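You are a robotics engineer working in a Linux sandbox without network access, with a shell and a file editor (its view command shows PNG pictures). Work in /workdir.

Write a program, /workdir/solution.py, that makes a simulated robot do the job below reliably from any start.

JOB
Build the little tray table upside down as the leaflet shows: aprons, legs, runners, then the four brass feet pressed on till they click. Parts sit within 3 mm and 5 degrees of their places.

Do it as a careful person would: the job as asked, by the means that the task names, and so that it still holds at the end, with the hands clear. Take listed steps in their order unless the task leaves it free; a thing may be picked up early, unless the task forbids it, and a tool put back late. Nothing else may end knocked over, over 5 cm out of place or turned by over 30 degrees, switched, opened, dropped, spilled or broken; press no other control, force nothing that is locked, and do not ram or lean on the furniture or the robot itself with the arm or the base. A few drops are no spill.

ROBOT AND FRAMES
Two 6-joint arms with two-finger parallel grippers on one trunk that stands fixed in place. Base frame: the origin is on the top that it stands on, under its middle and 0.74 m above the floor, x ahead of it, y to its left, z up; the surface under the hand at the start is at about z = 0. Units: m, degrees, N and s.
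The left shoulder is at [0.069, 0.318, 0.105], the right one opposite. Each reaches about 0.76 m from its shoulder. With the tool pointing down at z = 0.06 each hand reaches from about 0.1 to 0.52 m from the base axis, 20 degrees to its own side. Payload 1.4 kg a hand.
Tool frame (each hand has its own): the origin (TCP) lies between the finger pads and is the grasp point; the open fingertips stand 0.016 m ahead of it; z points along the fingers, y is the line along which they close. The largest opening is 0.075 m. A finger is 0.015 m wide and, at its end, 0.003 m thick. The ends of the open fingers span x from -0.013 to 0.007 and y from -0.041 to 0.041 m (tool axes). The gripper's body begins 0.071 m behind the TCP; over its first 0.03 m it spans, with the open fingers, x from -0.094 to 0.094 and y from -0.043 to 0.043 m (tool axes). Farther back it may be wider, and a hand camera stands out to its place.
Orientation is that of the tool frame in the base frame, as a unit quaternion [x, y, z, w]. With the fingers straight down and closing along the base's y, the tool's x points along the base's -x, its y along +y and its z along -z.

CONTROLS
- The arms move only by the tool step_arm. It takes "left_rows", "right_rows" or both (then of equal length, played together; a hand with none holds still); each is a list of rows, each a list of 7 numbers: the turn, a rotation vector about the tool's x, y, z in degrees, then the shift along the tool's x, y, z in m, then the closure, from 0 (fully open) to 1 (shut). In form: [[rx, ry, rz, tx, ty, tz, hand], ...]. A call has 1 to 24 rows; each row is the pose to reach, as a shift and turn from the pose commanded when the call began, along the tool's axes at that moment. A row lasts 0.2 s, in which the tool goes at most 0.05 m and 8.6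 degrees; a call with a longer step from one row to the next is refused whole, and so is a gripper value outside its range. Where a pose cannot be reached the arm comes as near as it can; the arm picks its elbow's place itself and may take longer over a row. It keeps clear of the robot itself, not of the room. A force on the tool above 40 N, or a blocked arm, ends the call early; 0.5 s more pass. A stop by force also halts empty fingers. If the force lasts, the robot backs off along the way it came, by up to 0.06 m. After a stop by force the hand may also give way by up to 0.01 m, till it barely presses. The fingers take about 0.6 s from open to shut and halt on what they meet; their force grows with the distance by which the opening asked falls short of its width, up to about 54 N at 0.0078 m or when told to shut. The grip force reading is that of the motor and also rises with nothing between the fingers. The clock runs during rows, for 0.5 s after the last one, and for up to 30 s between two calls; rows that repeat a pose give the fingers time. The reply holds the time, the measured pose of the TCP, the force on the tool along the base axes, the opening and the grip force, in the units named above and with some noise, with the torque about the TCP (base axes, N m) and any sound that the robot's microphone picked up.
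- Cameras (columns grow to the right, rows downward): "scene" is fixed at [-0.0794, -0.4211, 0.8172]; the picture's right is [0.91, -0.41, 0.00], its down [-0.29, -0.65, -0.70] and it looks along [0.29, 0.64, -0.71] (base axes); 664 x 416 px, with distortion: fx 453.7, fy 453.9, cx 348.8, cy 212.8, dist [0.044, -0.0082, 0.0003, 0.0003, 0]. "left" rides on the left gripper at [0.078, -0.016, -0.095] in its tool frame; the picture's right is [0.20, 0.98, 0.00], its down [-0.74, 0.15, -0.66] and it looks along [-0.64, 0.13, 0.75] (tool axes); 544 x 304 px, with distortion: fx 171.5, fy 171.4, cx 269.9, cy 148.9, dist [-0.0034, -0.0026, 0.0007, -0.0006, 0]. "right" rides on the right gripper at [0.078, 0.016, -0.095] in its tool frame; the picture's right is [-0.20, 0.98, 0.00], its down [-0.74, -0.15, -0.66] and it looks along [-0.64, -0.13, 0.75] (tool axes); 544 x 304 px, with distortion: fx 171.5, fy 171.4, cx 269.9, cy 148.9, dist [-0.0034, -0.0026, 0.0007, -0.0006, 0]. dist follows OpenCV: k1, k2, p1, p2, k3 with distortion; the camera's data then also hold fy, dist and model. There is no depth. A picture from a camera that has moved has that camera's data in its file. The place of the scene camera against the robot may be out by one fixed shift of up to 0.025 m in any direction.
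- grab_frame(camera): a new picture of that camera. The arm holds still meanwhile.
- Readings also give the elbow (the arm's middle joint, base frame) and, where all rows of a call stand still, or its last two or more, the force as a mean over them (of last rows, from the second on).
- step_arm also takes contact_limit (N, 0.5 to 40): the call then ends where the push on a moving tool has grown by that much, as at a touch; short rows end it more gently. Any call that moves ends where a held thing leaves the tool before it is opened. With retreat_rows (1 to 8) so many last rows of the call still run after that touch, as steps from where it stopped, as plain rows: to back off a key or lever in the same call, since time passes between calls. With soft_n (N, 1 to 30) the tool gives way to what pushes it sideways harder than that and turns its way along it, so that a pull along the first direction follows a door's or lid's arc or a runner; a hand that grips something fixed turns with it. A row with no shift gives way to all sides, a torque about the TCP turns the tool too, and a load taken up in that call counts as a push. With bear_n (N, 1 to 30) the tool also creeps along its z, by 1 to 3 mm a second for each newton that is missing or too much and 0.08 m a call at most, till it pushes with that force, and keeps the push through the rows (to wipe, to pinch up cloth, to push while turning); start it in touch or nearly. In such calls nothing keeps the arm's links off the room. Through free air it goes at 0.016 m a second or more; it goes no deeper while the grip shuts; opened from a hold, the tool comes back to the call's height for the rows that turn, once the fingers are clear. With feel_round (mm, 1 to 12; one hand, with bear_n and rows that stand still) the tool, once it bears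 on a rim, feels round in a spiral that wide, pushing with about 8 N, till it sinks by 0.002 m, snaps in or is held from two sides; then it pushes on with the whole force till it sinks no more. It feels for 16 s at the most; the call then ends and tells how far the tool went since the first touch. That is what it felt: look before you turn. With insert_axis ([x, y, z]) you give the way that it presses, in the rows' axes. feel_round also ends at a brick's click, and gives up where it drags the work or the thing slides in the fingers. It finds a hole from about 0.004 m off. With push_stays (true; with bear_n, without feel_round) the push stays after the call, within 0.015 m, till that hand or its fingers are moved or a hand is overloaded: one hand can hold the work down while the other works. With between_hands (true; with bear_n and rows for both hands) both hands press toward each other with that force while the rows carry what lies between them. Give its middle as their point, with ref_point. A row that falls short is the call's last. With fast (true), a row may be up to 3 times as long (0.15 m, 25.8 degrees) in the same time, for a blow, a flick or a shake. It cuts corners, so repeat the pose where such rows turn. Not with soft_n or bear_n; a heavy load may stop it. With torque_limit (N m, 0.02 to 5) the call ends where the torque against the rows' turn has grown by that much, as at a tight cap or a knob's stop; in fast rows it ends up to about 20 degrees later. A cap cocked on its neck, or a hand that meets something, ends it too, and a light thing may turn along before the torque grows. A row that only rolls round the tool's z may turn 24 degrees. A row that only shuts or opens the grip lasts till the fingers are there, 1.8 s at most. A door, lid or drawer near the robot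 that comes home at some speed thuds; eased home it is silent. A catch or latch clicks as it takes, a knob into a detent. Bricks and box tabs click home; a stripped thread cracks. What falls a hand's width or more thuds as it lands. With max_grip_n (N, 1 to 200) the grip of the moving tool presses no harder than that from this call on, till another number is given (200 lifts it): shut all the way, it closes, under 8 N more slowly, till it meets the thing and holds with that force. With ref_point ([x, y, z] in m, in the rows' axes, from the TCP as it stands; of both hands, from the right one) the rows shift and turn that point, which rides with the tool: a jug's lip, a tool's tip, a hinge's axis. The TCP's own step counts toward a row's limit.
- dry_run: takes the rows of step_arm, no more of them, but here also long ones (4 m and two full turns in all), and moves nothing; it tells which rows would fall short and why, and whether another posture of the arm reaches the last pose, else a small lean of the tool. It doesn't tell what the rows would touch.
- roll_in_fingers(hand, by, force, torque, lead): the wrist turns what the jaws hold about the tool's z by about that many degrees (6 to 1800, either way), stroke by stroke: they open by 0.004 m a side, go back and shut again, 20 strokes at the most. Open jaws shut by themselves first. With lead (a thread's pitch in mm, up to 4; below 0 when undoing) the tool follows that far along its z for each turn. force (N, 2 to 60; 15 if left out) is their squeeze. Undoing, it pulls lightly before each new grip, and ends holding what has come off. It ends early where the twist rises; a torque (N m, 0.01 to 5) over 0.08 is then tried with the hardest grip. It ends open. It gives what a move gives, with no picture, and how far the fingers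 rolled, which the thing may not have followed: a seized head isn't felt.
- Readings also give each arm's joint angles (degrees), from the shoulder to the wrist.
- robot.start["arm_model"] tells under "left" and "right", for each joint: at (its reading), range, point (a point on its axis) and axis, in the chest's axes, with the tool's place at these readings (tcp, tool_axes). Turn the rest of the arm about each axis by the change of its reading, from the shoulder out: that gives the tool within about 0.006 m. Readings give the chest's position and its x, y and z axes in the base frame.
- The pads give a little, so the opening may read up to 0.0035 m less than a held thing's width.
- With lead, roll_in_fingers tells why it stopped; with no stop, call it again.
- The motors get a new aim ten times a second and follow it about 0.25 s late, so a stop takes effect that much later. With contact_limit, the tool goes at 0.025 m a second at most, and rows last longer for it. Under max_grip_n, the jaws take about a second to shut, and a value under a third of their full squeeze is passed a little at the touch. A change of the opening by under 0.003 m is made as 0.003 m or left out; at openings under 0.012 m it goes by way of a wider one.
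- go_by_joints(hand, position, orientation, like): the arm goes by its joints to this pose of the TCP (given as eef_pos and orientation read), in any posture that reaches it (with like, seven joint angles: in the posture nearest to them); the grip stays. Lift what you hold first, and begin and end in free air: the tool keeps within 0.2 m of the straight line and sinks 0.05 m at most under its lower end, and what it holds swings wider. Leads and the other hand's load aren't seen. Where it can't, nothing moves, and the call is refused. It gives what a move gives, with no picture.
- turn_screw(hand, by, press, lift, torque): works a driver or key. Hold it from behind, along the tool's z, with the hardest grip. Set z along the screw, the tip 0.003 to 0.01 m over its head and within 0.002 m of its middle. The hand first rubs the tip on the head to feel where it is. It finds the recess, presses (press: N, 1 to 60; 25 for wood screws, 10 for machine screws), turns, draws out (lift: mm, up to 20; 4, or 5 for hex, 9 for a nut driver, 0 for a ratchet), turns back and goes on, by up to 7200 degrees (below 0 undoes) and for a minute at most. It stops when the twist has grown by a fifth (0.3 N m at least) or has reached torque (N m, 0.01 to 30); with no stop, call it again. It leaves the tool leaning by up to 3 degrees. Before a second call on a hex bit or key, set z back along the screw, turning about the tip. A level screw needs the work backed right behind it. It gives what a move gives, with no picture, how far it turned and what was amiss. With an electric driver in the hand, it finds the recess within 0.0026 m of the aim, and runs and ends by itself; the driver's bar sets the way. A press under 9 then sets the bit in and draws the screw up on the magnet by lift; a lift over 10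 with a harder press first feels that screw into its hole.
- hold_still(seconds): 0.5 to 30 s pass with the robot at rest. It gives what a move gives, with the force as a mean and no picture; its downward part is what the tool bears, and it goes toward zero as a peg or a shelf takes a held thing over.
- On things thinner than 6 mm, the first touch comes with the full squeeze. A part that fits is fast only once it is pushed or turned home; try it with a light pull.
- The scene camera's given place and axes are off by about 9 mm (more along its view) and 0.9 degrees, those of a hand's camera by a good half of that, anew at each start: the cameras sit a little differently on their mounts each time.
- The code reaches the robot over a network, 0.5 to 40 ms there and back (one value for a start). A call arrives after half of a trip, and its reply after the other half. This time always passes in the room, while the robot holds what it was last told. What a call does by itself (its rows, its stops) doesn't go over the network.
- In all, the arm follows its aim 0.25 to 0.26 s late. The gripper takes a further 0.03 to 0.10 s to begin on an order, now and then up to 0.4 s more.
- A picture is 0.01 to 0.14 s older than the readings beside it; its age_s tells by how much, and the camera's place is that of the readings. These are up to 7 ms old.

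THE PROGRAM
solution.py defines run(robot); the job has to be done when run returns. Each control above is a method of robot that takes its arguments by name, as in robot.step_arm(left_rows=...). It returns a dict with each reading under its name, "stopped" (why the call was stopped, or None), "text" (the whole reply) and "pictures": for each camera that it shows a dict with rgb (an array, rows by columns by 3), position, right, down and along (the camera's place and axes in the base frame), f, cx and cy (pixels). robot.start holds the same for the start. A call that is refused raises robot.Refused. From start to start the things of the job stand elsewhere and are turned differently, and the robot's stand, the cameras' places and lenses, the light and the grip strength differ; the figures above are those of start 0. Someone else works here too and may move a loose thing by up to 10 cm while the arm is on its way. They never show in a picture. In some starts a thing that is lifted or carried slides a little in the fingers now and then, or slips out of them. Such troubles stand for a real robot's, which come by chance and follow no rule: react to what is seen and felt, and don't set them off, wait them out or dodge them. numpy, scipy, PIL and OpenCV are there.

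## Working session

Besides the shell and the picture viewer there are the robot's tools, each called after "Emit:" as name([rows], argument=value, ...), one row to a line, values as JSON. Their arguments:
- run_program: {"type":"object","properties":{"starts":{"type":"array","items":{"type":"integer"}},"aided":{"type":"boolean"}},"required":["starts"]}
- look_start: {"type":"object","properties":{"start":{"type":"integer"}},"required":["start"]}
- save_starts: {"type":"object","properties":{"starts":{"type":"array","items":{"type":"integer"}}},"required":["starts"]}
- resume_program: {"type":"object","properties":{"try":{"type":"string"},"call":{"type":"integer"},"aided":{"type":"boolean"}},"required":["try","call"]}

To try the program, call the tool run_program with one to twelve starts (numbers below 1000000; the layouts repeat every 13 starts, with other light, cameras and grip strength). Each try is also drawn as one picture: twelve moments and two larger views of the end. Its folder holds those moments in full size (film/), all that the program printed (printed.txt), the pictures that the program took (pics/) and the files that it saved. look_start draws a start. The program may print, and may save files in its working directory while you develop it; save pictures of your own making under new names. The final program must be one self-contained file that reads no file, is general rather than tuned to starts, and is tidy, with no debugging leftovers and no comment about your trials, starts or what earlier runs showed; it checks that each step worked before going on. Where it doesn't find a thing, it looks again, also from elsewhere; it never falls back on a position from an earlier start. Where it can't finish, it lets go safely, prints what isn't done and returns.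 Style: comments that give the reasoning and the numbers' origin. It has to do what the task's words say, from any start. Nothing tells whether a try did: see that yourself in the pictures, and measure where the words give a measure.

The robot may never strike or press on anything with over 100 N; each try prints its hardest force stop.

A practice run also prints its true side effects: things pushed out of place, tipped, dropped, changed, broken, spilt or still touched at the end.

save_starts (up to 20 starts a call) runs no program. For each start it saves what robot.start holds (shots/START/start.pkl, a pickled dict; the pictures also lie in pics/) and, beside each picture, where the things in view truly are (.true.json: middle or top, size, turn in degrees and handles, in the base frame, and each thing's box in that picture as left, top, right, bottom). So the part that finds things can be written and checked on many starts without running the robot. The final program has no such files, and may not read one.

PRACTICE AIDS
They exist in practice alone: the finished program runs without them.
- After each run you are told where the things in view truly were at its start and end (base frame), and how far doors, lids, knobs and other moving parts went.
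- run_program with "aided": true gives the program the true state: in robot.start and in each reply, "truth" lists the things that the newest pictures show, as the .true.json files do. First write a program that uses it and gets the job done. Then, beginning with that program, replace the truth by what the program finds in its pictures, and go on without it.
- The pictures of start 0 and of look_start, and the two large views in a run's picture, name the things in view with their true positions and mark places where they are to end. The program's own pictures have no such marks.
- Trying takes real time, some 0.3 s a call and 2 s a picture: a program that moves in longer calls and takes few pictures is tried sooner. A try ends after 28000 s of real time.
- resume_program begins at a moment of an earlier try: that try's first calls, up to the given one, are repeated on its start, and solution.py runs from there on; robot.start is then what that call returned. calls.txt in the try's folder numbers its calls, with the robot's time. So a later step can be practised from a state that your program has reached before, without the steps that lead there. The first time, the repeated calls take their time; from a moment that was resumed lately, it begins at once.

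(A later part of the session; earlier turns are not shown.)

```bash
cd /workdir && cat src/e_motion.py src/g_plan.py
```

```text
# -------------------------------------------------------------------------------------- motion

FULL_WIDTH, FINGERTIP = 0.075, 0.016
# How far a joint may stand from its aim before its motor overcomes the friction.
STICTION = np.array([0.2, 0.33, 0.5, 0.4, 0.35, 0.3]) * DEG


class Trouble(Exception):
    """A step didn't work."""


def tool_pose(heading, tilt):
    """Fingers down, the camera looking toward heading, and the fingers leaning that way by tilt."""
    return turn(Z, heading) @ turn(Y, -np.asarray(tilt)) @ FINGERS_DOWN


def gripper_balls(width):
    """Balls (centre and radius, tool frame) that fill the fingers, the gripper's body and its camera."""
    balls = [(x, y, -85, 22) for x in (-72, -45, -15) for y in (-24, 0, 24)]
    balls += [(x, y, -93, 22) for x in (15, 45, 74) for y in (-21, 21)]
    balls += [(-44, 0, -130, 50), (20, 0, -130, 35), (80, 0, -118, 40)]
    for z in (14.4, 8, 1, -7, -16, -27, -40, -56):
        radius = np.interp(z, (-48, -12, 16), (12, 4, 1.5))
        front, back = 6 - radius, np.interp(z, (-69, 16), (-83, -6)) + radius
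        for x in np.linspace(front, back, 2 + int((front - back) / max(7, 2.5 * radius))):
            balls += [(x, side * (width / 2 / MM + radius), z, radius) for side in (1, -1)]
    return np.array(balls) * MM


def shape_balls(shape):
    """Balls that fill a part, in its own frame."""
    balls = []
    for centre, half in shape.boxes:
        radius = min(half)
        axes = [np.linspace(radius - h, h - radius, 1 + int(np.ceil((h - radius) / 0.007))) for h in half]
        balls += [(*point, 1.2 * radius) for point in carry(centre, grid(*axes))]
    return np.array(balls)


def placed(T, balls):
    centres = carry(T, balls[:, :3])
    return np.concatenate([centres, np.broadcast_to(balls[:, 3:], centres.shape[:-1] + (1,))], -1)


def clearance(obstacles, balls):
    """From each obstacle (first axis) to the nearest ball of each set."""
    return (obstacles.distance(balls[..., :3]) - balls[..., 3]).min(-1)


LINK_BALLS = {1: np.array([(0, 0, z, 0.045) for z in (0.13, 0.2, 0.264)]),
              2: np.array([(x, 0, 0.06, 0.04) for x in (0.06, 0.12, 0.18, 0.245)]),
              3: np.array([(0, 0, -0.05, 0.045)])}


# The robot stops short where these balls of the gripper would meet its columns, their foot plates
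# or the pole, each taken as a rod with a radius (mapped with dry_run, good to about 1 cm).
GUARDS = np.array([(-23, 0, -47, 82), (92, 0, -85, 34)]) * MM
TRUNK = Boxes([(shift(0.06, y), (0, 0, 0.095)) for y in (0.3, -0.3)]
              + [(shift(0.07, y), (0, 0.082, 0.061)) for y in (0.3, -0.3)] + [(shift(), (0, 0, 0.2))])
TRUNK_RADII = np.array([0.044, 0.044, 0, 0, 0.03])


def straight(start, goal, count):
    """So many poses along the straight way from start to goal, the goal included."""
    change = twist(inv(start) @ goal)
    return np.array([start @ delta(change * (k + 1) / count) for k in range(count)])


class Arm(ArmModel):
    """One arm: what it was last told, what it reads, and the ways to move it."""

    def __init__(self, robot, side):
        self.robot, self.side, self.held, self.closure, self.clicked = robot, side, None, 0.0, False
        super().__init__(side, inv(self.read_pose(robot.start)) @ camera_pose(robot.start["pictures"][side]))
        self.read(robot.start)
        self.aim, self.aim_known, self.refused = self.q, False, np.zeros((0, 6))

    def read_pose(self, reply):
        T = shift(*reply[self.side + "_eef_pos"])
        T[:3, :3] = Rotation.from_quat(reply[self.side + "_orientation"]).as_matrix()
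        return T

    def read(self, reply):
        self.q = solve(arm_base(self.side), self.read_pose(reply))
        self.width, self.reply = reply[self.side + "_width"], reply

    def commanded(self, q):
        return chain(arm_base(self.side), np.asarray(q))[-1]

    def rows(self, path, closure):
        """The rows of a call that runs through these joint aims."""
        changes = [twist(T) / np.repeat([DEG, 1], 3) for T in inv(self.commanded(self.aim)) @ self.commanded(path)]
        return {self.side + "_rows": [[*change.round(6).tolist(), float(closure)] for change in changes]}

    def play(self, path):
        """Run through these joint aims, one to a row.  Raises Trouble if the robot stops short."""
        for first in range(0, len(path), 20):       # 20 rows stay under half a turn
            aims = path[first:first + 20]
            self.read(self.robot.step_arm(**self.rows(aims, self.closure)))
            self.clicked |= "click" in self.reply["text"]
            self.aim = aims[-1]
            if self.reply["stopped"] or "out of reach" in self.reply["text"]:
                if not self.reply["stopped"]:
                    self.refused = np.vstack([self.refused, self.q])
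                self.aim, self.aim_known = self.q, False
                raise Trouble(f"the {self.side} arm stopped short ({self.reply['stopped'] or 'out of reach'})")

    def accepts(self, tool):
        """Close to the trunk, ask the robot whether it would go to this true pose, and remember a no."""
        q = self.joints_for(tool)
        if self.trunk_gaps(q).min() > 0.02:
            return True
        self.resync()
        above, inward = self.raised(q[0]), q + np.array([0, -0.4, 0.8, -0.4, 0, 0]) * DEG      # 3 mm to spare
        path = np.vstack([np.linspace(self.aim, above, 8), np.linspace(above, inward, 8)])
        if "fall short" not in self.robot.dry_run(**self.rows(path, self.closure))["text"]:
            return True
        self.refused = np.vstack([self.refused, q])
        return False

    def resync(self):
        """Rows count from the commanded pose, which only an absolute move makes known."""
        if not self.aim_known:
            T = self.commanded(self.aim)
            self.read(self.robot.go_by_joints(hand=self.side, position=T[:3, 3].tolist(),
                                              orientation=Rotation.from_matrix(T[:3, :3]).as_quat().tolist(),
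                                              like=self.reply[self.side + "_joint angles"]))
            self.aim_known = not self.reply["stopped"]

    def between(self, start, goal, stride):
        """Joint aims from start to goal, gently started and stopped, the tool going at most stride a row."""
        poses = self.commanded(np.linspace(start, goal, 9))
        steps = np.array([twist(inv(a) @ b) for a, b in zip(poses, poses[1:])])
        rows = 8 * max(norm(steps[:, 3:]).max() / stride, norm(steps[:, :3]).max() / (8 * DEG))
        speed = np.r_[0.5, np.ones(max(0, int(np.ceil(rows)) - 1)), 0.5]
        return start + (goal - start) * (np.cumsum(speed) / speed.sum())[:, None]

    def glide(self, waypoints, stride=0.04):
        stops = [self.aim, *waypoints]
        self.play(np.vstack([self.between(a, b, stride) for a, b in zip(stops, stops[1:])]))

    def line(self, goal, stride=0.008):
        """Joint aims along the straight way from the present aim to a true pose of the tool."""
        start = self.tool(self.aim)
        change = twist(inv(start) @ goal)
        count = 1 + int(max(norm(change[3:]) / stride, norm(change[:3]) / (3 * DEG)))
        return np.array([self.joints_for(T) for T in straight(start, goal, count)])

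    def shake(self, q):
        """A back-and-forth of each joint by its stiction, signed so that the fingertips move least."""
        frames = chain(arm_base(self.side), q)
        twists = adjoint(inv(frames[-1] @ shift(z=FINGERTIP))) @ joint_twists(frames)
        patterns = grid((1,), *[(1, -1)] * 5) * STICTION
        return patterns[norm(patterns @ twists[3:].T).argmin()]

    def settling(self, q, count=12):
        """A fading shake leaves each joint in the middle of its friction band: 0.4 mm off instead of 2."""
        k = np.arange(count + 1)
        return q + self.shake(q) * (4 * (1 - k / count) * (-1.0) ** k)[:, None]

    def go(self, goal, stride=0.008, settle=False):
        path = self.line(goal, stride)
        if (self.slacks(path) < np.minimum(0, self.slacks(self.aim)) - 2 * DEG).any():
            raise Trouble("the way leaves the arm's range")
        self.play(np.vstack([path, self.settling(path[-1])]) if settle else path)

    def grip(self, width):
        self.closure = 1 - width / FULL_WIDTH
        self.play(np.array([self.aim]))

    def trunk_gaps(self, q):
        return np.moveaxis(clearance(TRUNK, placed(self.commanded(q), GUARDS)), 0, -1) - TRUNK_RADII

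    def slacks(self, q):
        """How far joint aims keep from each limit, in rad; a gap of 1 cm counts as a degree.

        The limits are the joints' ends, the trunk, the swing axis under the wrist, and refused aims.
        """
        frames = chain(arm_base(self.side), q)
        gaps = np.concatenate([self.trunk_gaps(q) + 0.015, (inv(frames[0]) @ frames[-2])[..., X, 3:] - 0.04], -1)
        refused = np.abs(q[..., None, :] - self.refused).max(-1) - 3 * DEG
        return np.concatenate([q - LOWEST, HIGHEST - q, gaps * DEG / 0.01, refused], -1)

    def room(self, tools):
        """The least slack at true poses of the tool; the wrist must be in range truly as well as by its reading."""
        true = solve(self.base(), tools)
        return np.minimum(self.slacks(true - self.errors[self.OFFSET]).min(-1), (HIGHEST - np.abs(true))[..., 3:].min(-1))

    def leaning(self, tool):
        """This pose of the tool, its fingers leaning outward as far as the wrist needs to reach it."""
        out = tool[:3, 3] - self.base()[:3, 3]
        spot = shift(*tool[:3, 3]) @ turn(Z, np.arctan2(out[Y], out[X]))
        leans = spot @ turn(Y, -np.arange(0, 50) * DEG) @ inv(spot) @ tool
        room = self.room(leans)
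        return leans[np.minimum(room, 0).argmax()]

    def balls(self, q, width=None, load=True):
        """The balls of arm, gripper and held part in the base frame, for joint aims q (... x 6)."""
        frames = chain(self.base(), q + self.errors[self.OFFSET])
        balls = [placed(frames[k], LINK_BALLS[k]) for k in LINK_BALLS]
        balls.append(placed(frames[-1], gripper_balls(self.width if width is None else width)))
        if self.held and load:
            balls.append(placed(frames[-1] @ self.held.local, shape_balls(self.held.shape)))
        return np.concatenate(balls, -2)

    def raised(self, swing):
        """Drawn in and high, where the arm is in nobody's way."""
        return np.r_[swing, np.array([-28, 105, 68, 0, 0]) * DEG]

    def route(self, goal, obstacles, rng, margin=0.025):
        """Waypoints to the joint aim goal that keep a margin, which may shrink toward tight ends."""
        ends = np.array([self.aim, goal])
        tight, end_points = clearance(obstacles, self.balls(ends))[..., None], self.commanded(ends)[:, None, :3, 3]
        least = np.minimum(2 * DEG, self.slacks(ends).min(0)) - 0.2 * DEG

        def free(a, b):
            q = np.linspace(a, b, 3 + int(np.abs(b - a).max() / (2 * DEG)))
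            away = norm(self.commanded(q)[:, :3, 3] - end_points)
            needed = np.minimum(margin, (tight - 0.002 + 0.15 * away).min(1))
            return (self.slacks(q) > least).all() and (clearance(obstacles, self.balls(q)) > needed).all()

        if free(*ends):
            return [goal]
        # Grow a tree from each end, mostly upward and inward, until the two see each other.
        trees = [[[ends[0]]], [[goal]]]
        for attempt in range(600):
            mine, other = trees[attempt % 2], trees[1 - attempt % 2]
            path = mine[rng.integers(len(mine))] if rng.random() < 0.5 else mine[0]
            toward = self.raised(path[-1][0]) + rng.normal(0, 1, 6) * (15, 20, 20, 20, 20, 50) * DEG
            node = np.clip(path[-1] + (toward - path[-1]) * rng.uniform(0.15, 1), LOWEST + 3 * DEG, HIGHEST - 3 * DEG)
            if free(path[-1], node):
                mine.append(path + [node])
                for back in sorted(other, key=lambda p: np.abs(p[-1] - node).max())[:3]:
                    if free(node, back[-1]):
                        way = (mine[-1] + back[::-1])[::1 - 2 * (attempt % 2)]
                        k = 1
                        while k < len(way) - 1:
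                            if free(way[k - 1], way[k + 1]):
                                del way[k]
                            else:
                                k += 1
                        return way[1:]
        raise Trouble("no free way")


# ------------------------------------------------------------------------------------ planning

TILTS = np.arange(-25, 31, 5) * DEG     # forward, the camera sinks; backward, the fingers' backs do
TIP_HALF = 0.006                        # half the width of a fingertip


class Kind:
    """How the parts of one shape are held and where they go.

    places are poses in the top's frame; entry is how far above its place a part first meets the
    work.  grasps holds tool poses in the part's frame, a row for each turn that leaves the part
    looking the same.  The best grasp is the first of offsets, which leaves the near end in sight.
    """

    def __init__(self, shape, places, entry, thickness, tip_height, offsets=(0,), headings=(0,), turns=2):
        self.shape, self.places, self.entry, self.thickness = shape, places, entry, thickness
        self.turns = turn(Z, np.arange(turns) * 2 * np.pi / turns)
        offset, heading, tilt = grid(offsets, np.multiply(headings, DEG), TILTS).T
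        if shape is LEG:        # the pads' middle goes between the two beads of the shaft
            grasps = shift(z=tip_height + FINGERTIP) @ tool_pose(heading, tilt)
        else:                   # the lower corner of the fingertips stays at tip_height
            grasps = (shift(-offset, 0, tip_height + TIP_HALF * np.abs(np.sin(tilt)))
                      @ tool_pose(heading, tilt) @ shift(z=-FINGERTIP))
        self.grasps = self.turns[:, None] @ grasps
        self.dislike = (((tilt + 5 * DEG) / (30 * DEG)) ** 2 + np.abs(offset - offsets[0]) / 0.02
                        + 0.7 * np.sin(heading) ** 2)
        # Neighbouring aprons stand 14 mm apart, so the fingers go down only 4 mm from a part.
        self.opening = thickness + (0.008 if thickness < 0.01 else 0.012)


def kinds():
    """The leaflet's steps in their order."""
    floor, across = TOP_HEIGHT - GROOVE_DEPTH, turn(Z, np.pi / 2)
    sides, (x, y) = np.array([1, -1]), grid((LEG_X, -LEG_X), (LEG_Y, -LEG_Y)).T
    runner_level = floor + LEG_SHOULDER
    peg = LEG_HEIGHT - LEG_SHOULDER
    return [
        Kind(LONG_APRON, shift(0, sides * LEG_Y, floor), GROOVE_DEPTH, 0.008, 0.0115, (0.042, 0.06, 0.02)),
        Kind(SHORT_APRON, shift(sides * SHORT_APRON_X, 0, floor) @ across, GROOVE_DEPTH, 0.008, 0.0115, (0, 0.02, 0.036, -0.02)),
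        Kind(LEG, shift(x, y, floor), APRON_HEIGHT, 0.018, 0.0575, headings=range(0, 180, 15)),
        Kind(RUNNER, shift(sides * LEG_X, 0, runner_level) @ across, peg, 0.024, 0.002, (0.016, 0.035, -0.01)),
        Kind(FOOT, shift(x, y, runner_level + RUNNER_HEIGHT), peg - RUNNER_HEIGHT, 0.018, 0.0025, turns=24)]


def strain(arm, tools, lift, width, obstacles):
    """The cost of working at these tool poses and lift above them: endless if out of reach or blocked."""
    both = np.stack([tools, shift(z=lift) @ tools])
    room, cost = arm.room(both).min(0), np.full(tools.shape[:-2], np.inf)
    reached = room > 0
    if reached.any():
        balls = arm.balls(solve(arm.base(), both[:, reached]) - arm.errors[arm.OFFSET], width, load=False)
        balls[..., 3] *= np.where(balls[..., 3] > 0.02, 1.2, 1)      # the bulk is less well known than the tips
        gap = clearance(obstacles.near(balls, 0.03), balls).min((0, 1), initial=0.03)
        cost[reached] = np.where(gap > 0, 3 * np.exp(-gap / 0.003) + 3 * np.exp(-room[reached] / (3 * DEG)), np.inf)
    return cost


class Move:
    """Which arm takes which part with which grasp, and where to: a place in the top, or a spot on the bench."""

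    def __init__(self, cost, arm, part, grasp, goal, final, last_tool):
        self.cost, self.arm, self.part, self.grasp, self.goal, self.final = cost, arm, part, grasp, goal, final
        self.tools = [part.pose @ grasp, last_tool]
```

```bash
cd /workdir && cat src/h_work.py dev/rec.py dev/x2.py dev/build.sh dev/ed.py
```

```text
# ------------------------------------------------------------------------------------- the job

NUDGE = spread((0, 0, 3), (3, 3, 0))                # a part on the bench that isn't quite where it was seen
TOP_NUDGE = spread((0, 0, 1), (2, 2, 0))
HOVER = 0.003


class Lost(Trouble):
    """A thing isn't where it was."""


class Job:
    def __init__(self, robot):
        self.robot, self.rng, self.kinds = robot, np.random.default_rng(0), kinds()
        self.arms = [Arm(robot, side) for side in SIDES]
        self.scene, self.top, self.leaflet = Scene(self.arms), None, []

    # What is in the way

    def obstacles(self, *skip):
        """The bench, the pole and the arms' feet, the leaflet, and all things but these."""
        boxes = [(shift(z=-1), (2, 2, 1)), (shift(), (0.025, 0.025, 1)), (shift(), (0.05, 0.05, 0.08))]
        boxes += [(arm.base() @ shift(z=-0.05), (0.04, 0.04, 0.07)) for arm in self.arms]
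        boxes += [box for thing in self.scene.things if thing not in skip for box in thing.boxes()]
        return boxes + self.leaflet

    def travel(self, arm, aim, floor=0.04):
        """Go round everything to a joint aim, above the trays and the basket."""
        other = self.arms[arm is self.arms[0]]
        boxes = self.obstacles(arm.held) + [(shift(), (2, 2, floor))]
        boxes += [(shift(*ball[:3]), [0.9 * ball[3]] * 3) for ball in other.balls(other.q) if ball[3] > 0.02]
        arm.resync()
        arm.glide(arm.route(aim, Boxes(boxes), self.rng))

    def park(self, arm):
        aim = np.array([90 * SIDES[arm.side], -5, 80, 80, 0, 0]) * DEG
        if np.abs(arm.aim - aim).max() > 2 * DEG:
            self.travel(arm, aim, floor=0.075)

    # Looking

    def view(self, arm):
        view = View(self.robot.grab_frame(camera=arm.side)["pictures"][arm.side], arm, arm.width)
        arm.q = view.q
        return view

    def look(self, arm, measure_held=False):
        """Take a picture and measure the top in it, and whether the held part has slid.

        The held part always looks the same, so measuring it again and again would only pile up
        the errors of its model.
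        """
        view = self.view(arm)
        view.mask_gripper()
        self.scene.begin(view)
        view.top_seen = self.scene.observe(view, self.top, TOP_NUDGE, quality=0.55).good
        if arm.held:
            into = adjoint(inv(arm.held.local) @ self.pads(arm))
            slide = into @ spread((0.2, 4, 3 if arm.held.shape is LEG else 0.2), (2.5, 0.2, 3)) @ into.T
            view.held_seen = self.scene.observe(view, arm.held, slide, only_moves=not measure_held).good
        return view

    def pads(self, arm):
        """The tool frame, turned about the line of closing till its z runs along the held part's."""
        x, _, z, _ = arm.held.local[:, Z]
        return turn(Y, np.arctan2(x, z))

    # Choosing the next move

    def loose(self, kind):
        return [thing for thing in self.scene.things if thing.shape is kind.shape and thing.parent is None]

    def free_places(self, kind):
        taken = [thing.local[:3, 3] for thing in self.scene.things
                 if thing.shape is kind.shape and thing.parent is self.top]
        return [place for place in kind.places if all(norm(place[:3, 3] - spot) > 0.02 for spot in taken)]

    def choose(self, kind):
        """The easiest move for a part of this kind that the robot accepts."""
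        while True:
            move = self.easiest(kind)
            if move.cost == np.inf:
                raise Trouble(f"no {kind.shape.name} can be reached")
            if all(move.arm.accepts(tool) for tool in move.tools):
                return move

    def easiest(self, kind):
        """A move into the table, or, if that is much harder, to a spot on the bench for a new grasp."""
        def costs(arm, pose, lift, *skip):
            return strain(arm, pose @ kind.grasps, lift, kind.opening, Boxes(self.obstacles(*skip))) + kind.dislike

        def best(goals, frame, final):
            for (arm, part), take in takes.items():
                for goal, put in goals[arm]:
                    k = (take.min(0) + put.min(0)).argmin()
                    first, last = take[:, k].argmin(), put[:, k].argmin()
                    yield Move(take[first, k] + put[last, k], arm, part, kind.grasps[first, k], goal, final,
                               frame @ goal @ kind.grasps[last, k])

        takes = {(arm, part): costs(arm, part.pose, 0.022, part) for arm in self.arms for part in self.loose(kind)}
        puts = {arm: [(place, costs(arm, self.top.pose @ place, kind.entry + HOVER))
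                      for place in self.free_places(kind)] for arm in self.arms}
        moves = list(best(puts, self.top.pose, True))
        if min(move.cost for move in moves) > 6:
            stops = {arm: [] for arm in self.arms}
            for spot, doubt in self.spots(kind):
                there = {arm: costs(arm, spot, 0.022) for arm in self.arms}
                onward = min((there[arm].min(0) + put.min(0)).min() for arm in self.arms for _, put in puts[arm])
                for arm in self.arms:
                    stops[arm].append((spot, there[arm] + onward + doubt + 2))
            moves += best(stops, np.eye(4), False)
        return min(moves, key=lambda move: move.cost)

    def spots(self, kind):
        """Free spots on the bench between the arms."""
        x, y, yaw = grid((0.1, 0.13, 0.16), np.arange(-0.1, 0.11, 0.05), (90 * DEG,) if kind.shape is not LEG else (0, 90 * DEG)).T
        poses = shift(x, y) @ turn(Z, yaw)
        gap = clearance(Boxes(self.obstacles()[1:]), placed(poses, shape_balls(kind.shape))).min(0)
        return [(pose, 0) for pose in poses[gap > 0.015]]

    # Picking

    def pick(self, kind, move):
        arm, part = move.arm, move.part
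        self.park(self.arms[arm is self.arms[0]])
        arm.grip(kind.opening)
        clear = 0.035 if kind.shape is LEG else 0.03
        for height in (0.08, clear, 0.0):
            goal = shift(z=height) @ part.pose @ move.grasp
            if height == 0.08:
                self.travel(arm, arm.joints_for(arm.leaning(goal)))
            else:
                arm.go(arm.leaning(goal), settle=True)
            if not self.scene.observe(self.look(arm), part, NUDGE, quality=0.2).good and height:
                raise Lost(f"a {kind.shape.name} isn't where it was")
        if norm((inv(part.pose @ move.grasp) @ arm.pose)[:3, 3]) > 0.001:
            arm.go(part.pose @ move.grasp, settle=True)
        arm.grip(0)
        if abs(arm.width - kind.thickness + 0.001) > 0.003:
            arm.grip(kind.opening)
            raise Lost(f"the fingers missed a {kind.shape.name}")
        # The pads centre the part and square it up; a round one keeps its turn.
        self.scene.attach(part, arm)
        arm.held = part
        kept = np.diag([0, 1, kind.shape in (LEG, FOOT), 1, 0, 1])
        pads = self.pads(arm)
        into = adjoint(inv(part.local) @ pads)
        part.local = pads @ delta(kept @ twist(inv(pads) @ part.local @ move.grasp @ pads)) @ inv(move.grasp @ pads)
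        self.scene.attach(part, arm, into @ kept @ np.linalg.inv(into),
                          into @ spread((0.4, 0.15, 1 if kind.shape is LEG else 0.4), (0.3, 0.4, 0.3)) @ into.T)
        start = arm.pose
        arm.go(shift(z=0.022) @ start)
        arm.go(arm.leaning(shift(z=0.04) @ start))
        self.look(arm, measure_held=True)

    # Putting in

    def aim_for(self, arm, kind, pose):
        """Of the part's like poses there, the one that is easiest with the grasp as it now is."""
        cost = strain(arm, pose @ kind.turns @ inv(arm.held.local), kind.entry + HOVER, kind.opening,
                      Boxes(self.obstacles(arm.held)))
        if cost.min() == np.inf:
            raise Trouble("the place can't be reached with this grasp")
        return kind.turns[cost.argmin()]

    def offset(self, arm, place):
        """The held part's pose as seen from its place."""
        return inv(self.top.pose @ place) @ arm.held.pose

    def miss(self, arm, place):
        """How far the corners of the held part are to the side of their places."""
        half = arm.held.shape.boxes[0][1]
        corners = grid((half[X], -half[X]), (half[Y], -half[Y]), (0,))
        return norm((carry(self.offset(arm, place), corners) - corners)[:, :2]).max()

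    def over(self, arm, place, height):
        return self.top.pose @ place @ shift(z=height) @ inv(arm.held.local)

    def lower(self, arm, place, heights, sway=0.0):
        aims = np.array([arm.joints_for(self.over(arm, place @ shift(*sway * np.array([np.cos(k), np.sin(k)])), height))
                         for k, height in enumerate(heights)])
        aims += arm.shake(aims[0]) * 1.5 * (-1.0) ** np.arange(len(aims))[:, None]
        arm.play(np.vstack([aims, arm.joints_for(self.over(arm, place, heights[-1]))]))
        return self.offset(arm, place)[Z, 3]

    def insert(self, kind, move):
        arm = move.arm
        place = move.goal @ self.aim_for(arm, kind, self.top.pose @ move.goal)
        self.travel(arm, arm.joints_for(arm.leaning(self.over(arm, place, kind.entry + 0.025))))
        self.look(arm, measure_held=kind.shape is not LEG)
        level = kind.entry
        for attempt in range(6):
            for _ in range(2):
                arm.go(self.over(arm, place, level + HOVER), settle=True)
                note("read", twist(self.offset(arm, place)) * SC, (arm.q - arm.aim) / DEG)
                self.look(arm)
                note("seen", twist(self.offset(arm, place)) * SC, self.miss(arm, place) / MM)
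                if self.miss(arm, place) < 0.0015:
                    break
            height = self.lower(arm, place, np.linspace(level + HOVER, level - 0.005, 12), attempt // 2 * 0.001)
            note("lowered", attempt, twist(self.offset(arm, place)) * SC)
            if height < level - 0.002:
                height = self.lower(arm, place, np.linspace(level - 0.005, -0.004, 6 + int(level / 0.003)))
                note("down", twist(self.offset(arm, place)) * SC)
            self.look(arm)
            note("seen", twist(self.offset(arm, place)) * SC)
            height = self.offset(arm, place)[Z, 3]
            if height < 0.0025 or kind.shape is FOOT and height < level - 0.003:
                break
            level = GROOVE_DEPTH if kind.shape is LEG and height < 0.02 else kind.entry
        else:
            raise Trouble(f"a {kind.shape.name} won't go in")
        if kind.shape is FOOT:
            arm.clicked = False
            for depth in (0.008, 0.014, 0.02, 0.03, 0.04):
                arm.go(self.over(arm, place, -depth), stride=0.003)
                note("press", twist(self.offset(arm, place)) * SC, arm.reply[arm.side + "_ft_force"], arm.clicked, [t for t in arm.reply["text"].split("\n") if "click" in t or "sound" in t])
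                if arm.clicked:
                    break
        self.release(arm, kind, self.top)

    def put_down(self, kind, move):
        arm = move.arm
        pose = move.goal @ self.aim_for(arm, kind, move.goal)
        self.travel(arm, arm.joints_for(arm.leaning(shift(z=0.04) @ pose @ inv(arm.held.local))))
        self.look(arm)
        arm.go(shift(z=0.005) @ pose @ inv(arm.held.local))
        arm.go(shift(z=-0.003) @ pose @ inv(arm.held.local), stride=0.002, settle=True)
        note("put", twist(inv(pose) @ arm.held.pose) * SC)
        self.release(arm, kind, None)

    def release(self, arm, kind, parent):
        """Take the push off, open, rise, and look at the part from aside."""
        part = arm.held
        self.scene.attach(part, parent, cov=spread(0.7, 0.7))
        arm.glide([arm.q])
        arm.grip(kind.opening)
        arm.held = None
        arm.go(arm.leaning(shift(z=0.03) @ arm.pose))
        middle = shift(*part.pose[:3, 3])
        asides = [arm.leaning(shift(z=0.02) @ middle @ turn(Z, angle) @ inv(middle) @ arm.pose) for angle in (-50 * DEG, 50 * DEG)]
        self.travel(arm, arm.joints_for(max(asides, key=lambda pose: min(arm.room(pose), 2 * DEG) - 0.01 * abs(arm.joints_for(pose)[5]))))
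        self.scene.observe(self.look(arm), part, spread(2, 3))
        note("released", twist(part.local) * SC)

    def build(self):
        for kind in self.kinds:
            while self.free_places(kind):
                move = self.choose(kind)
                note("MOVE", kind.shape.name, move.arm.side, move.part.pose[:3, 3], move.goal[:3, 3], move.final, move.cost, twist(inv(tool_pose(0, 0)) @ move.grasp) * SC)
                self.pick(kind, move)
                (self.insert if move.final else self.put_down)(kind, move)
        for arm in self.arms:
            self.park(arm)


# ---- development harness
import pickle, time, os, traceback
np.set_printoptions(precision=4,suppress=True,linewidth=200)
SC=np.r_[[1/DEG]*3,[1e3]*3]
class Recorder:
    def __init__(s,robot):
        s.r=robot;s.start=robot.start;s.Refused=robot.Refused;s.f=open('log.pkl','wb');s.n=0;s.truth={};s.clock=0;s.put('start',{},robot.start)
    def put(s,name,k,r):
        r=dict(r);r['pictures']={c:{a:b for a,b in p.items() if a!='rgb'} for c,p in (r.get('pictures') or {}).items()}
        pickle.dump((name,k,r),s.f);s.f.flush();s.clock=r.get('clock',s.clock)
        if r.get('truth'): s.truth=r['truth']
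    def __getattr__(s,name):
        def call(**k):
            r=getattr(s.r,name)(**k);s.n+=1;s.put(name,k,r);return r
        return call
REC=None
LOG=open('log.txt','w') if __name__!='lib' else None
def say(*a,**k):print(*a,file=LOG,flush=True)
def note(*a):
    say('%4d %6.1f'%(REC.n,REC.clock) if REC else '',*[np.round(x,2) if isinstance(x,(np.ndarray,float)) and np.abs(x).max()>.7 else x for x in a],flush=True)
_observe=Scene.observe
def observe(self,view,thing,*m,**k):
    f=_observe(self,view,thing,*m,**k)
    if REC and REC.verbose and f.points:
        say('        fit',thing.shape.name,'held' if isinstance(thing.parent,Arm) else '',f.points,'q%.2f s%.1f'%(f.quality,f.surprise),'MOVED' if np.any(f.extra) else '','' if f.good else 'BAD',(f.change*SC).round(1))
    if REC and f.points: pickle.dump((view.number,thing.shape.name,f.outline.pixel.astype('f4'),f.support.astype('f2'),f.pose,f.good),REC.fits);REC.fits.flush()
    return f
Scene.observe=observe
_fit=Scene.fit
def fit(self,view,thing,extra=0.0):
    f=_fit(self,view,thing,extra)
    if REC and REC.verbose:pickle.dump(dict(view=view.number,name=thing.shape.name,parent=type(thing.parent).__name__,expected=self.expect(view,thing)[0],cov=f.cov,loose=bool(np.any(extra)),hiders=[(np.float32(a),b) for a,b in self.hiders(view,thing).boxes],mount=view.arm.mount(),width=view.width,quality=f.quality,pose=f.pose,camera=view.arm.camera(view.q)[0]),REC.inputs);REC.inputs.flush()
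    return f
Scene.fit=fit
_view=Job.view
def view(self,arm):
    v=_view(self,arm);v.number=REC.pics=REC.pics+1
    if REC.verbose:say('      pic',v.number,arm.side,'w%.1f'%(arm.width*1e3))
    return v
Job.view=view
def record(robot):
    global REC
    REC=Recorder(robot);REC.verbose=False;REC.pics=0;REC.inputs=open('inputs.pkl','wb');REC.fits=open('fits.pkl','wb');return REC
KIND={'tray table top':TOP,'long apron':LONG_APRON,'short apron':SHORT_APRON,'foot runner':RUNNER,'forked leg':LEG,'brass foot':FOOT}
def truepose(t,sign=1):
    return shift(*t['centre'])@turn(Z,t['yaw']*DEG)@turn(Y,sign*t.get('tilt',0)*DEG)@shift(z=-t['size'][2]/2)
def aided_survey(J):
    V=[];T={}
    def snap(a):
        v=J.view(a);V.append(v)
        for t in REC.truth:
            if not any(o['name']==t['name'] and norm(np.subtract(o['centre'],t['centre']))<.004 for o in T.values()):T[len(T)]=t
        return v
    for a in J.arms:
        a.glide([a.raised(a.q[0])]);a.resync();J.travel(a,a.raised(SIDES[a.side]*70*DEG),.125)
        J.scene.observe(snap(a),Thing(fingers_shape(.075),np.eye(4),a));a.grip(.004)
    for a in J.arms:
        s=SIDES[a.side]
        for r,z,tilt,azs in((.17,.18,12,range(75,-76,-50)),(.29,.18,16,range(-62,76,33))):
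            for i,az in enumerate(azs):
                q=solve(a.base(),shift(.06,.3*s)@turn(Z,az*s*DEG)@shift(r,0,z)@tool_pose(0,tilt*DEG))
                q[5]=(-1)**i*30*DEG*s;q[4]=(-1)**i*-8*DEG*s
                J.travel(a,q,.125);snap(a)
        J.park(a)
    for v in V:v.mask_gripper()
    S=J.scene;T=list(T.values())
    J.top=S.add(TOP,truepose([t for t in T if t['name']=='tray table top'][0]),spread((.01,.01,1),(2,2,.1)))
    def vis(v,t):
        e,_=S.expect(v,t);return len(Outline(v,t.shape,e,S.hiders(v,t)))/(norm(e[:3,3])+.1)**2
    V.sort(key=lambda v:-vis(v,J.top))
    for v in V:
        if vis(v,J.top)>400:S.begin(v);S.observe(v,J.top,quality=.6)
    for t in T:
        if t['name'] in KIND and KIND[t['name']] is not TOP:
            best=[]
            for sign in ((1,-1) if t['tilt'] else (1,)):
                p=S.add(KIND[t['name']],truepose(t,sign),spread((1,1,1),(3,3,1)));vs=sorted(V,key=lambda v:-vis(v,p))[:4]
                best.append((np.mean([S.fit(v,p).quality for v in vs]),sign));S.remove(p)
            P=truepose(t,max(best)[1]);lv=t['name']!='foot runner'
            if lv:P[2,3]=round(P[2,3]/.005)*.005
            p=S.add(KIND[t['name']],P,spread((.1,.1,1),(3,3,.2)) if lv else spread((1,1,1),(3,3,1)))
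            for v in sorted(V,key=lambda v:-vis(v,p))[:3]:S.begin(v);S.observe(v,p)
    for t in T:
        if 'leaflet' in t['name']:
            P=shift(*t['centre'][:2])@turn(Z,t['yaw']*DEG)
            J.leaflet=[(P@shift(0,0,0)@shift(y=-.0965)@turn(X,-20*DEG)@shift(0,.04,.141),(.21,.04,.141))]
    note('surveyed',[t['name'] for t in T if t['name'] not in KIND],len(S.things))
def run(robot):
    robot=record(robot);J=Job(robot);aided_survey(J);robot.verbose=True
    try:J.build()
    except Trouble:traceback.print_exc(file=LOG);print('TROUBLE',__import__('sys').exc_info()[1])
    robot.grab_frame(camera='scene')
#!/bin/bash
cd /workdir; (echo "import os; os.environ['OMP_NUM_THREADS']=os.environ['OPENBLAS_NUM_THREADS']='1'"; cat src/*.py dev/rec.py "$@") > solution.py
import os;os.chdir('/workdir/src')
def sub(f,a,b):
    f=[x for x in sorted(os.listdir('.')) if x.startswith(f)][0] if '/' not in f else f
    s=open(f).read();assert s.count(a)==1,(f,a,s.count(a));open(f,'w').write(s.replace(a,b))
def between(f,a,b,new):
    f=[x for x in sorted(os.listdir('.')) if x.startswith(f)][0] if '/' not in f else f
    s=open(f).read();assert s.count(a)==1,(f,a,s.count(a));i=s.index(a);j=s.index(b,i) if b else len(s);open(f,'w').write(s[:i]+new+s[j:])
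```

```bash
cd /workdir && cat dev/lib.py dev/show.py dev/r2.py dev/p1.py dev/fake.py; ls runs | tail -30; df -h /workdir | tail -1
```

```text
import os
os.environ['OMP_NUM_THREADS']=os.environ['OPENBLAS_NUM_THREADS']='1'
import glob,pickle,time,sys
for _f in sorted(glob.glob('/workdir/src/*.py')): exec(compile(open(_f).read(),_f,'exec'))
np.set_printoptions(precision=4,suppress=True,linewidth=170)
SC=np.r_[[1/DEG]*3,[1e3]*3]
def read(r,side):
    T=shift(*r[side+'_eef_pos']);T[:3,:3]=Rotation.from_quat(r[side+'_orientation']).as_matrix();return T
def sheet(name,ims,cols):
    H=max(i.shape[0] for i in ims);W=max(i.shape[1] for i in ims)
    ims=[cv2.copyMakeBorder(i,0,H-i.shape[0],0,W-i.shape[1],0) for i in ims]
    while len(ims)%cols: ims.append(ims[0]*0)
    cv2.imwrite(name,np.vstack([np.hstack(ims[i:i+cols]) for i in range(0,len(ims),cols)])[...,::-1])
def draw(v,fits,sc=2,text='',mask=True):
    im=cv2.resize(np.clip(v.rgb,0,255).astype(np.uint8),None,fx=sc,fy=sc,interpolation=cv2.INTER_CUBIC)
    if mask: cv2.drawContours(im,cv2.findContours(cv2.resize(v.open,None,fx=sc,fy=sc,interpolation=cv2.INTER_NEAREST),cv2.RETR_LIST,cv2.CHAIN_APPROX_NONE)[0],-1,(0,160,255),1)
    for f in fits:
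        if f.points:
            for u,w in zip(f.outline.pixel,f.support): cv2.circle(im,tuple(((u+.5)*sc*16-8).astype(int)),12,(0,255,0) if w>0.3 else (255,0,255),-1,cv2.LINE_AA,4)
    cv2.putText(im,text,(3,16),0,.55,(0,0,0),3);cv2.putText(im,text,(3,16),0,.55,(255,255,0),1)
    return im
def loadlog(run):
    d=f'/workdir/runs/{run}';f=open(d+'/log.pkl','rb');log=[]
    while True:
        try:log.append(pickle.load(f))
        except EOFError:break
    files=sorted(glob.glob(d+'/pics/*.png'),key=lambda p:int(os.path.basename(p).split('_')[0]));by={}
    for p in files:by.setdefault(os.path.basename(p)[:-4].split('_')[1],[]).append(p)
    for n,k,r in log:
        for c,p in r['pictures'].items():
            if by.get(c):p['file']=by[c].pop(0)
    return log
def withrgb(p): return dict(p,rgb=cv2.imread(p['file'])[...,::-1])
KIND={'tray table top':TOP,'long apron':LONG_APRON,'short apron':SHORT_APRON,'foot runner':RUNNER,'forked leg':LEG,'brass foot':FOOT}
def alltruth(log):
    out=[]
    for n,k,r in log:
        for t in r.get('truth') or []:
            if not any(o['name']==t['name'] and norm(np.subtract(o['centre'],t['centre']))<.004 for o in out):out.append(t)
    return out
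def truepose(t,sign=1):
    return shift(*t['centre'])@turn(Z,t['yaw']*DEG)@turn(Y,sign*t.get('tilt',0)*DEG)@shift(z=-t['size'][2]/2)
def survey(run):
    log=loadlog(run);st=log[0][2];arms={s:ArmModel(s,inv(read(st,s))@camera_pose(st['pictures'][s])) for s in SIDES};views=[]
    for n,k,r in log:
        if 'left_eef_pos' in r:last=r
        for s,p in r['pictures'].items():
            if s!='scene':v=View(withrgb(p),arms[s],last[s+'_width']);v.file=p['file'];views.append(v)
    return log,arms,views
def scatter(x,y,c,title=''):
    im=np.full((520,620,3),255,np.uint8);lo=np.array([min(x),min(y)]);hi=np.array([max(x),max(y)])
    f=lambda a,b:(int(60+(a-lo[0])/(hi[0]-lo[0])*540),int(480-(b-lo[1])/(hi[1]-lo[1])*450))
    for k,(l,h) in enumerate(zip(lo,hi)):
        st=10**np.floor(np.log10((h-l)/4));st*=1 if (h-l)/st<10 else 2 if (h-l)/st<20 else 5
        for t in np.arange(np.ceil(l/st),h/st)*st:
            a,b=(f(t,lo[1]),f(t,hi[1])) if k==0 else (f(lo[0],t),f(hi[0],t))
            cv2.line(im,a,b,(220,220,220));cv2.putText(im,'%g'%round(t,4),(a[0]-10,500) if k==0 else (5,a[1]+4),0,.4,(0,0,0))
    for a,b,k in zip(x,y,c):cv2.circle(im,f(a,b),2,[(0,160,0),(255,0,0),(0,0,255),(200,150,0),(200,0,200),(0,180,180),(0,0,0)][int(k)],-1)
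    cv2.putText(im,title,(60,18),0,.55,(0,0,0));return im
SHAPES={s.name:s for s in (TOP,LEG,RUNNER,FOOT,LONG_APRON,SHORT_APRON)}
def stream(path):
    f=open(path,'rb')
    while True:
        try:yield pickle.load(f)
        except EOFError:return
class FixedArm:
    def __init__(s,mount):s.side='left';s.nominal_mount=s.m=mount
    def mount(s):return s.m
def inputs(run,want=lambda d:True):
    log=loadlog(run);P=[p for n,k,r in log if n=='grab_frame' for c,p in r['pictures'].items() if c!='scene'];last=None
    for d in stream(f'../runs/{run}/inputs.pkl'):
        if not want(d):continue
        if last!=d['view']:
            v=View(withrgb(P[d['view']-1]),FixedArm(d['mount']),d['width']);v.mask_gripper();last=d['view'];v.number=last
        d['shape']=SHAPES[d['name']];d['hiders']=Boxes([(np.float64(a),b) for a,b in d['hiders']]);yield v,d
RUNS=lambda p:sorted(os.path.basename(x) for x in glob.glob(f'../runs/{p}*'))
# show.py run pic pic ... [-s scale] [-c crop] : pictures with their fitted points
from lib import *
a=sys.argv[1:];run=a.pop(0);sc=2;crop=None;raw=False;cols=None
if '-s' in a:i=a.index('-s');sc=float(a[i+1]);del a[i:i+2]
if '-n' in a:i=a.index('-n');cols=int(a[i+1]);del a[i:i+2]
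if '-c' in a:i=a.index('-c');crop=list(map(int,a[i+1].split(',')));del a[i:i+2]
if '-r' in a:a.remove('-r');raw=True
log=loadlog(run);P=[p for n,k,r in log if n=='grab_frame' for c,p in r['pictures'].items() if c!='scene']
F=[];f=open(f'../runs/{run}/fits.pkl','rb')
while True:
    try:F.append(pickle.load(f))
    except EOFError:break
ims=[]
for n in map(int,a):
    im=cv2.resize(withrgb(P[n-1])['rgb'],None,fx=sc,fy=sc,interpolation=cv2.INTER_CUBIC)
    for m,name,px,sup,pose,good in F:
        if m==n and not raw:
            for u,w in zip(px,sup):cv2.circle(im,tuple(((u+.5)*sc*16-8).astype(int)),14,((0,255,0) if good else (0,255,255)) if w>0.3 else (255,0,255),-1,cv2.LINE_AA,4)
    if crop:im=im[int(crop[1]*sc):int(crop[3]*sc),int(crop[0]*sc):int(crop[2]*sc)].copy()
    cv2.putText(im,str(n),(3,18),0,.7,(255,255,0),2);ims.append(im)
sheet('../pics/a.png',ims,cols or max(1,int(1900//ims[0].shape[1])))
from lib import *
def zoom(v,o,sc=9,half=(30,45),text='',sup=None,centre=None):
    c=np.rint(np.median(o.pixel,0) if centre is None else centre).astype(int);x0,y0=max(0,c[0]-half[0]),max(0,c[1]-half[1])
    im=np.clip(v.rgb[y0:y0+2*half[1],x0:x0+2*half[0]],0,255);im=(255*(im/max(im.max(),1))**.7).astype(np.uint8);im=cv2.resize(im,None,fx=sc,fy=sc,interpolation=cv2.INTER_CUBIC)
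    off,w=o.nearest_edges(2)
    for p,n,a,b in zip(o.pixel,o.normal,off,w):
        f=lambda p:tuple(((p-(x0,y0)+.5)*sc*16-8).astype(int))
        cv2.circle(im,f(p),24,(0,255,255),-1,cv2.LINE_AA,4)
        if b>.3:cv2.line(im,f(p),f(p+n*a),(255,0,255),1,cv2.LINE_AA,4)
    cv2.putText(im,text,(3,18),0,.6,(255,255,0),2);return im
if __name__=='__main__':
  ims=[]
  for a in sys.argv[1:]:
    run,n,name=a.split(':')
    for v,d in inputs(run,lambda d:d['view']==int(n) and d['name'].startswith(name)):
        ims.append(zoom(v,Outline(v,d['shape'],d['pose'],d['hiders']),text=f"{a[4:]} {d['loose']} {d['quality']:.2f}"))
  sheet('../pics/a.png',ims,4)
# the planner alone, on true poses
from fake import *
import json
def note(*a):pass
import lib;lib.note=note
def world(n):
    J=Job(Fake(n));r=f'008_start{n+13}'
    if os.path.exists(f'../runs/{r}/log.pkl'):T=alltruth(loadlog(r))
    else:
        T=[]
        for f in glob.glob(f'../shots/{n}/pics/*.true.json'):
            for t in json.load(open(f))['things']:
                if not any(o['name']==t['name'] and norm(np.subtract(o['centre'],t['centre']))<.004 for o in T):T.append(t)
    for t in T:
        if t['name'] in KIND:
            th=J.scene.add(KIND[t['name']],truepose(t),spread(1,1))
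            if th.shape is TOP:J.top=th
        if 'leaflet' in t['name']:
            P=shift(*t['centre'][:2])@turn(Z,t['yaw']*DEG)
            J.leaflet=[(P@shift(y=-.0965)@turn(X,-20*DEG)@shift(0,.04,.141),(.21,.04,.141))]
    return J
if __name__=='__main__':
  for n in map(int,sys.argv[1:]):
    J=world(n);t0=time.time();out=[]
    try:
      for kind in J.kinds:
        while J.free_places(kind):
            m=J.choose(kind);g=m.grasp
            tilt=np.degrees(np.arcsin(-g[2,0]));out.append('%s%s %s%.1f t%d'%(kind.shape.name[:2],'' if m.final else '*',m.arm.side[0],m.cost,round(tilt)))
            m.part.parent,m.part.local=J.top if m.final else None,m.goal
    except Trouble as e:out.append(str(e))
    print(n,round(time.time()-t0),' | '.join(out))
# kinematic stand-in, to catch programming errors before a run
from lib import *
class Fake:
    class Refused(Exception):pass
    def __init__(s,n):
        s.start=pickle.load(open(f'/workdir/shots/{n}/start.pkl','rb'));s.T={h:read(s.start,h) for h in SIDES};s.w={h:.075 for h in SIDES};s.t=0;s.rows=0
    def reply(s):
        r=dict(s.start);r['stopped']=None;r['clock']=s.t
        for h in SIDES:r[h+'_eef_pos']=s.T[h][:3,3].tolist();r[h+'_orientation']=Rotation.from_matrix(s.T[h][:3,:3]).as_quat().tolist();r[h+'_width']=s.w[h]
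        return r
    def step_arm(s,**k):
        for h in SIDES:
            if h+'_rows' in k:
                R=k[h+'_rows'];assert len(R)<=24;P=s.T[h]
                for r in R:
                    T=s.T[h]@delta(np.array(r[:6])*np.repeat([DEG,1],3));d=twist(inv(P)@T);assert norm(d[:3])<8.6*DEG and norm(d[3:])<.05,d;P=T
                s.T[h]=P;s.w[h]=.075*(1-R[-1][6]);s.t+=.2*len(R)+.5
        return s.reply()
    def dry_run(s,**k):print('dry');return dict(text='ok')
    def go_by_joints(s,**k):return s.reply()
    def grab_frame(s,camera):
        if camera!='scene':print(camera,s.T[camera][:3,3],solve(arm_base(camera),s.T[camera]).__truediv__(DEG).round())
        return dict(pictures=s.start['pictures'])
if __name__=='__main__':
    os.chdir('/tmp');exec(open('/workdir/dev/rec.py').read());exec(open('/workdir/dev/'+sys.argv[1]).read());t=time.time();run(Fake(int(sys.argv[2])));print(time.time()-t)
008_start13
008_start14
008_start15
008_start16
008_start17
008_start18
008_start19
008_start20
008_start21
008_start22
008_start24
009_start13
009_start14
009_start15
009_start22
010_start13
010_start22
011_start13
011_start14
011_start15
011_start18
011_start19
011_start22
012_start19
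013_start13
013_start14
013_start15
013_start18
013_start19
013_start22
/dev/vda        252G  2.3G   79G   3% /
```

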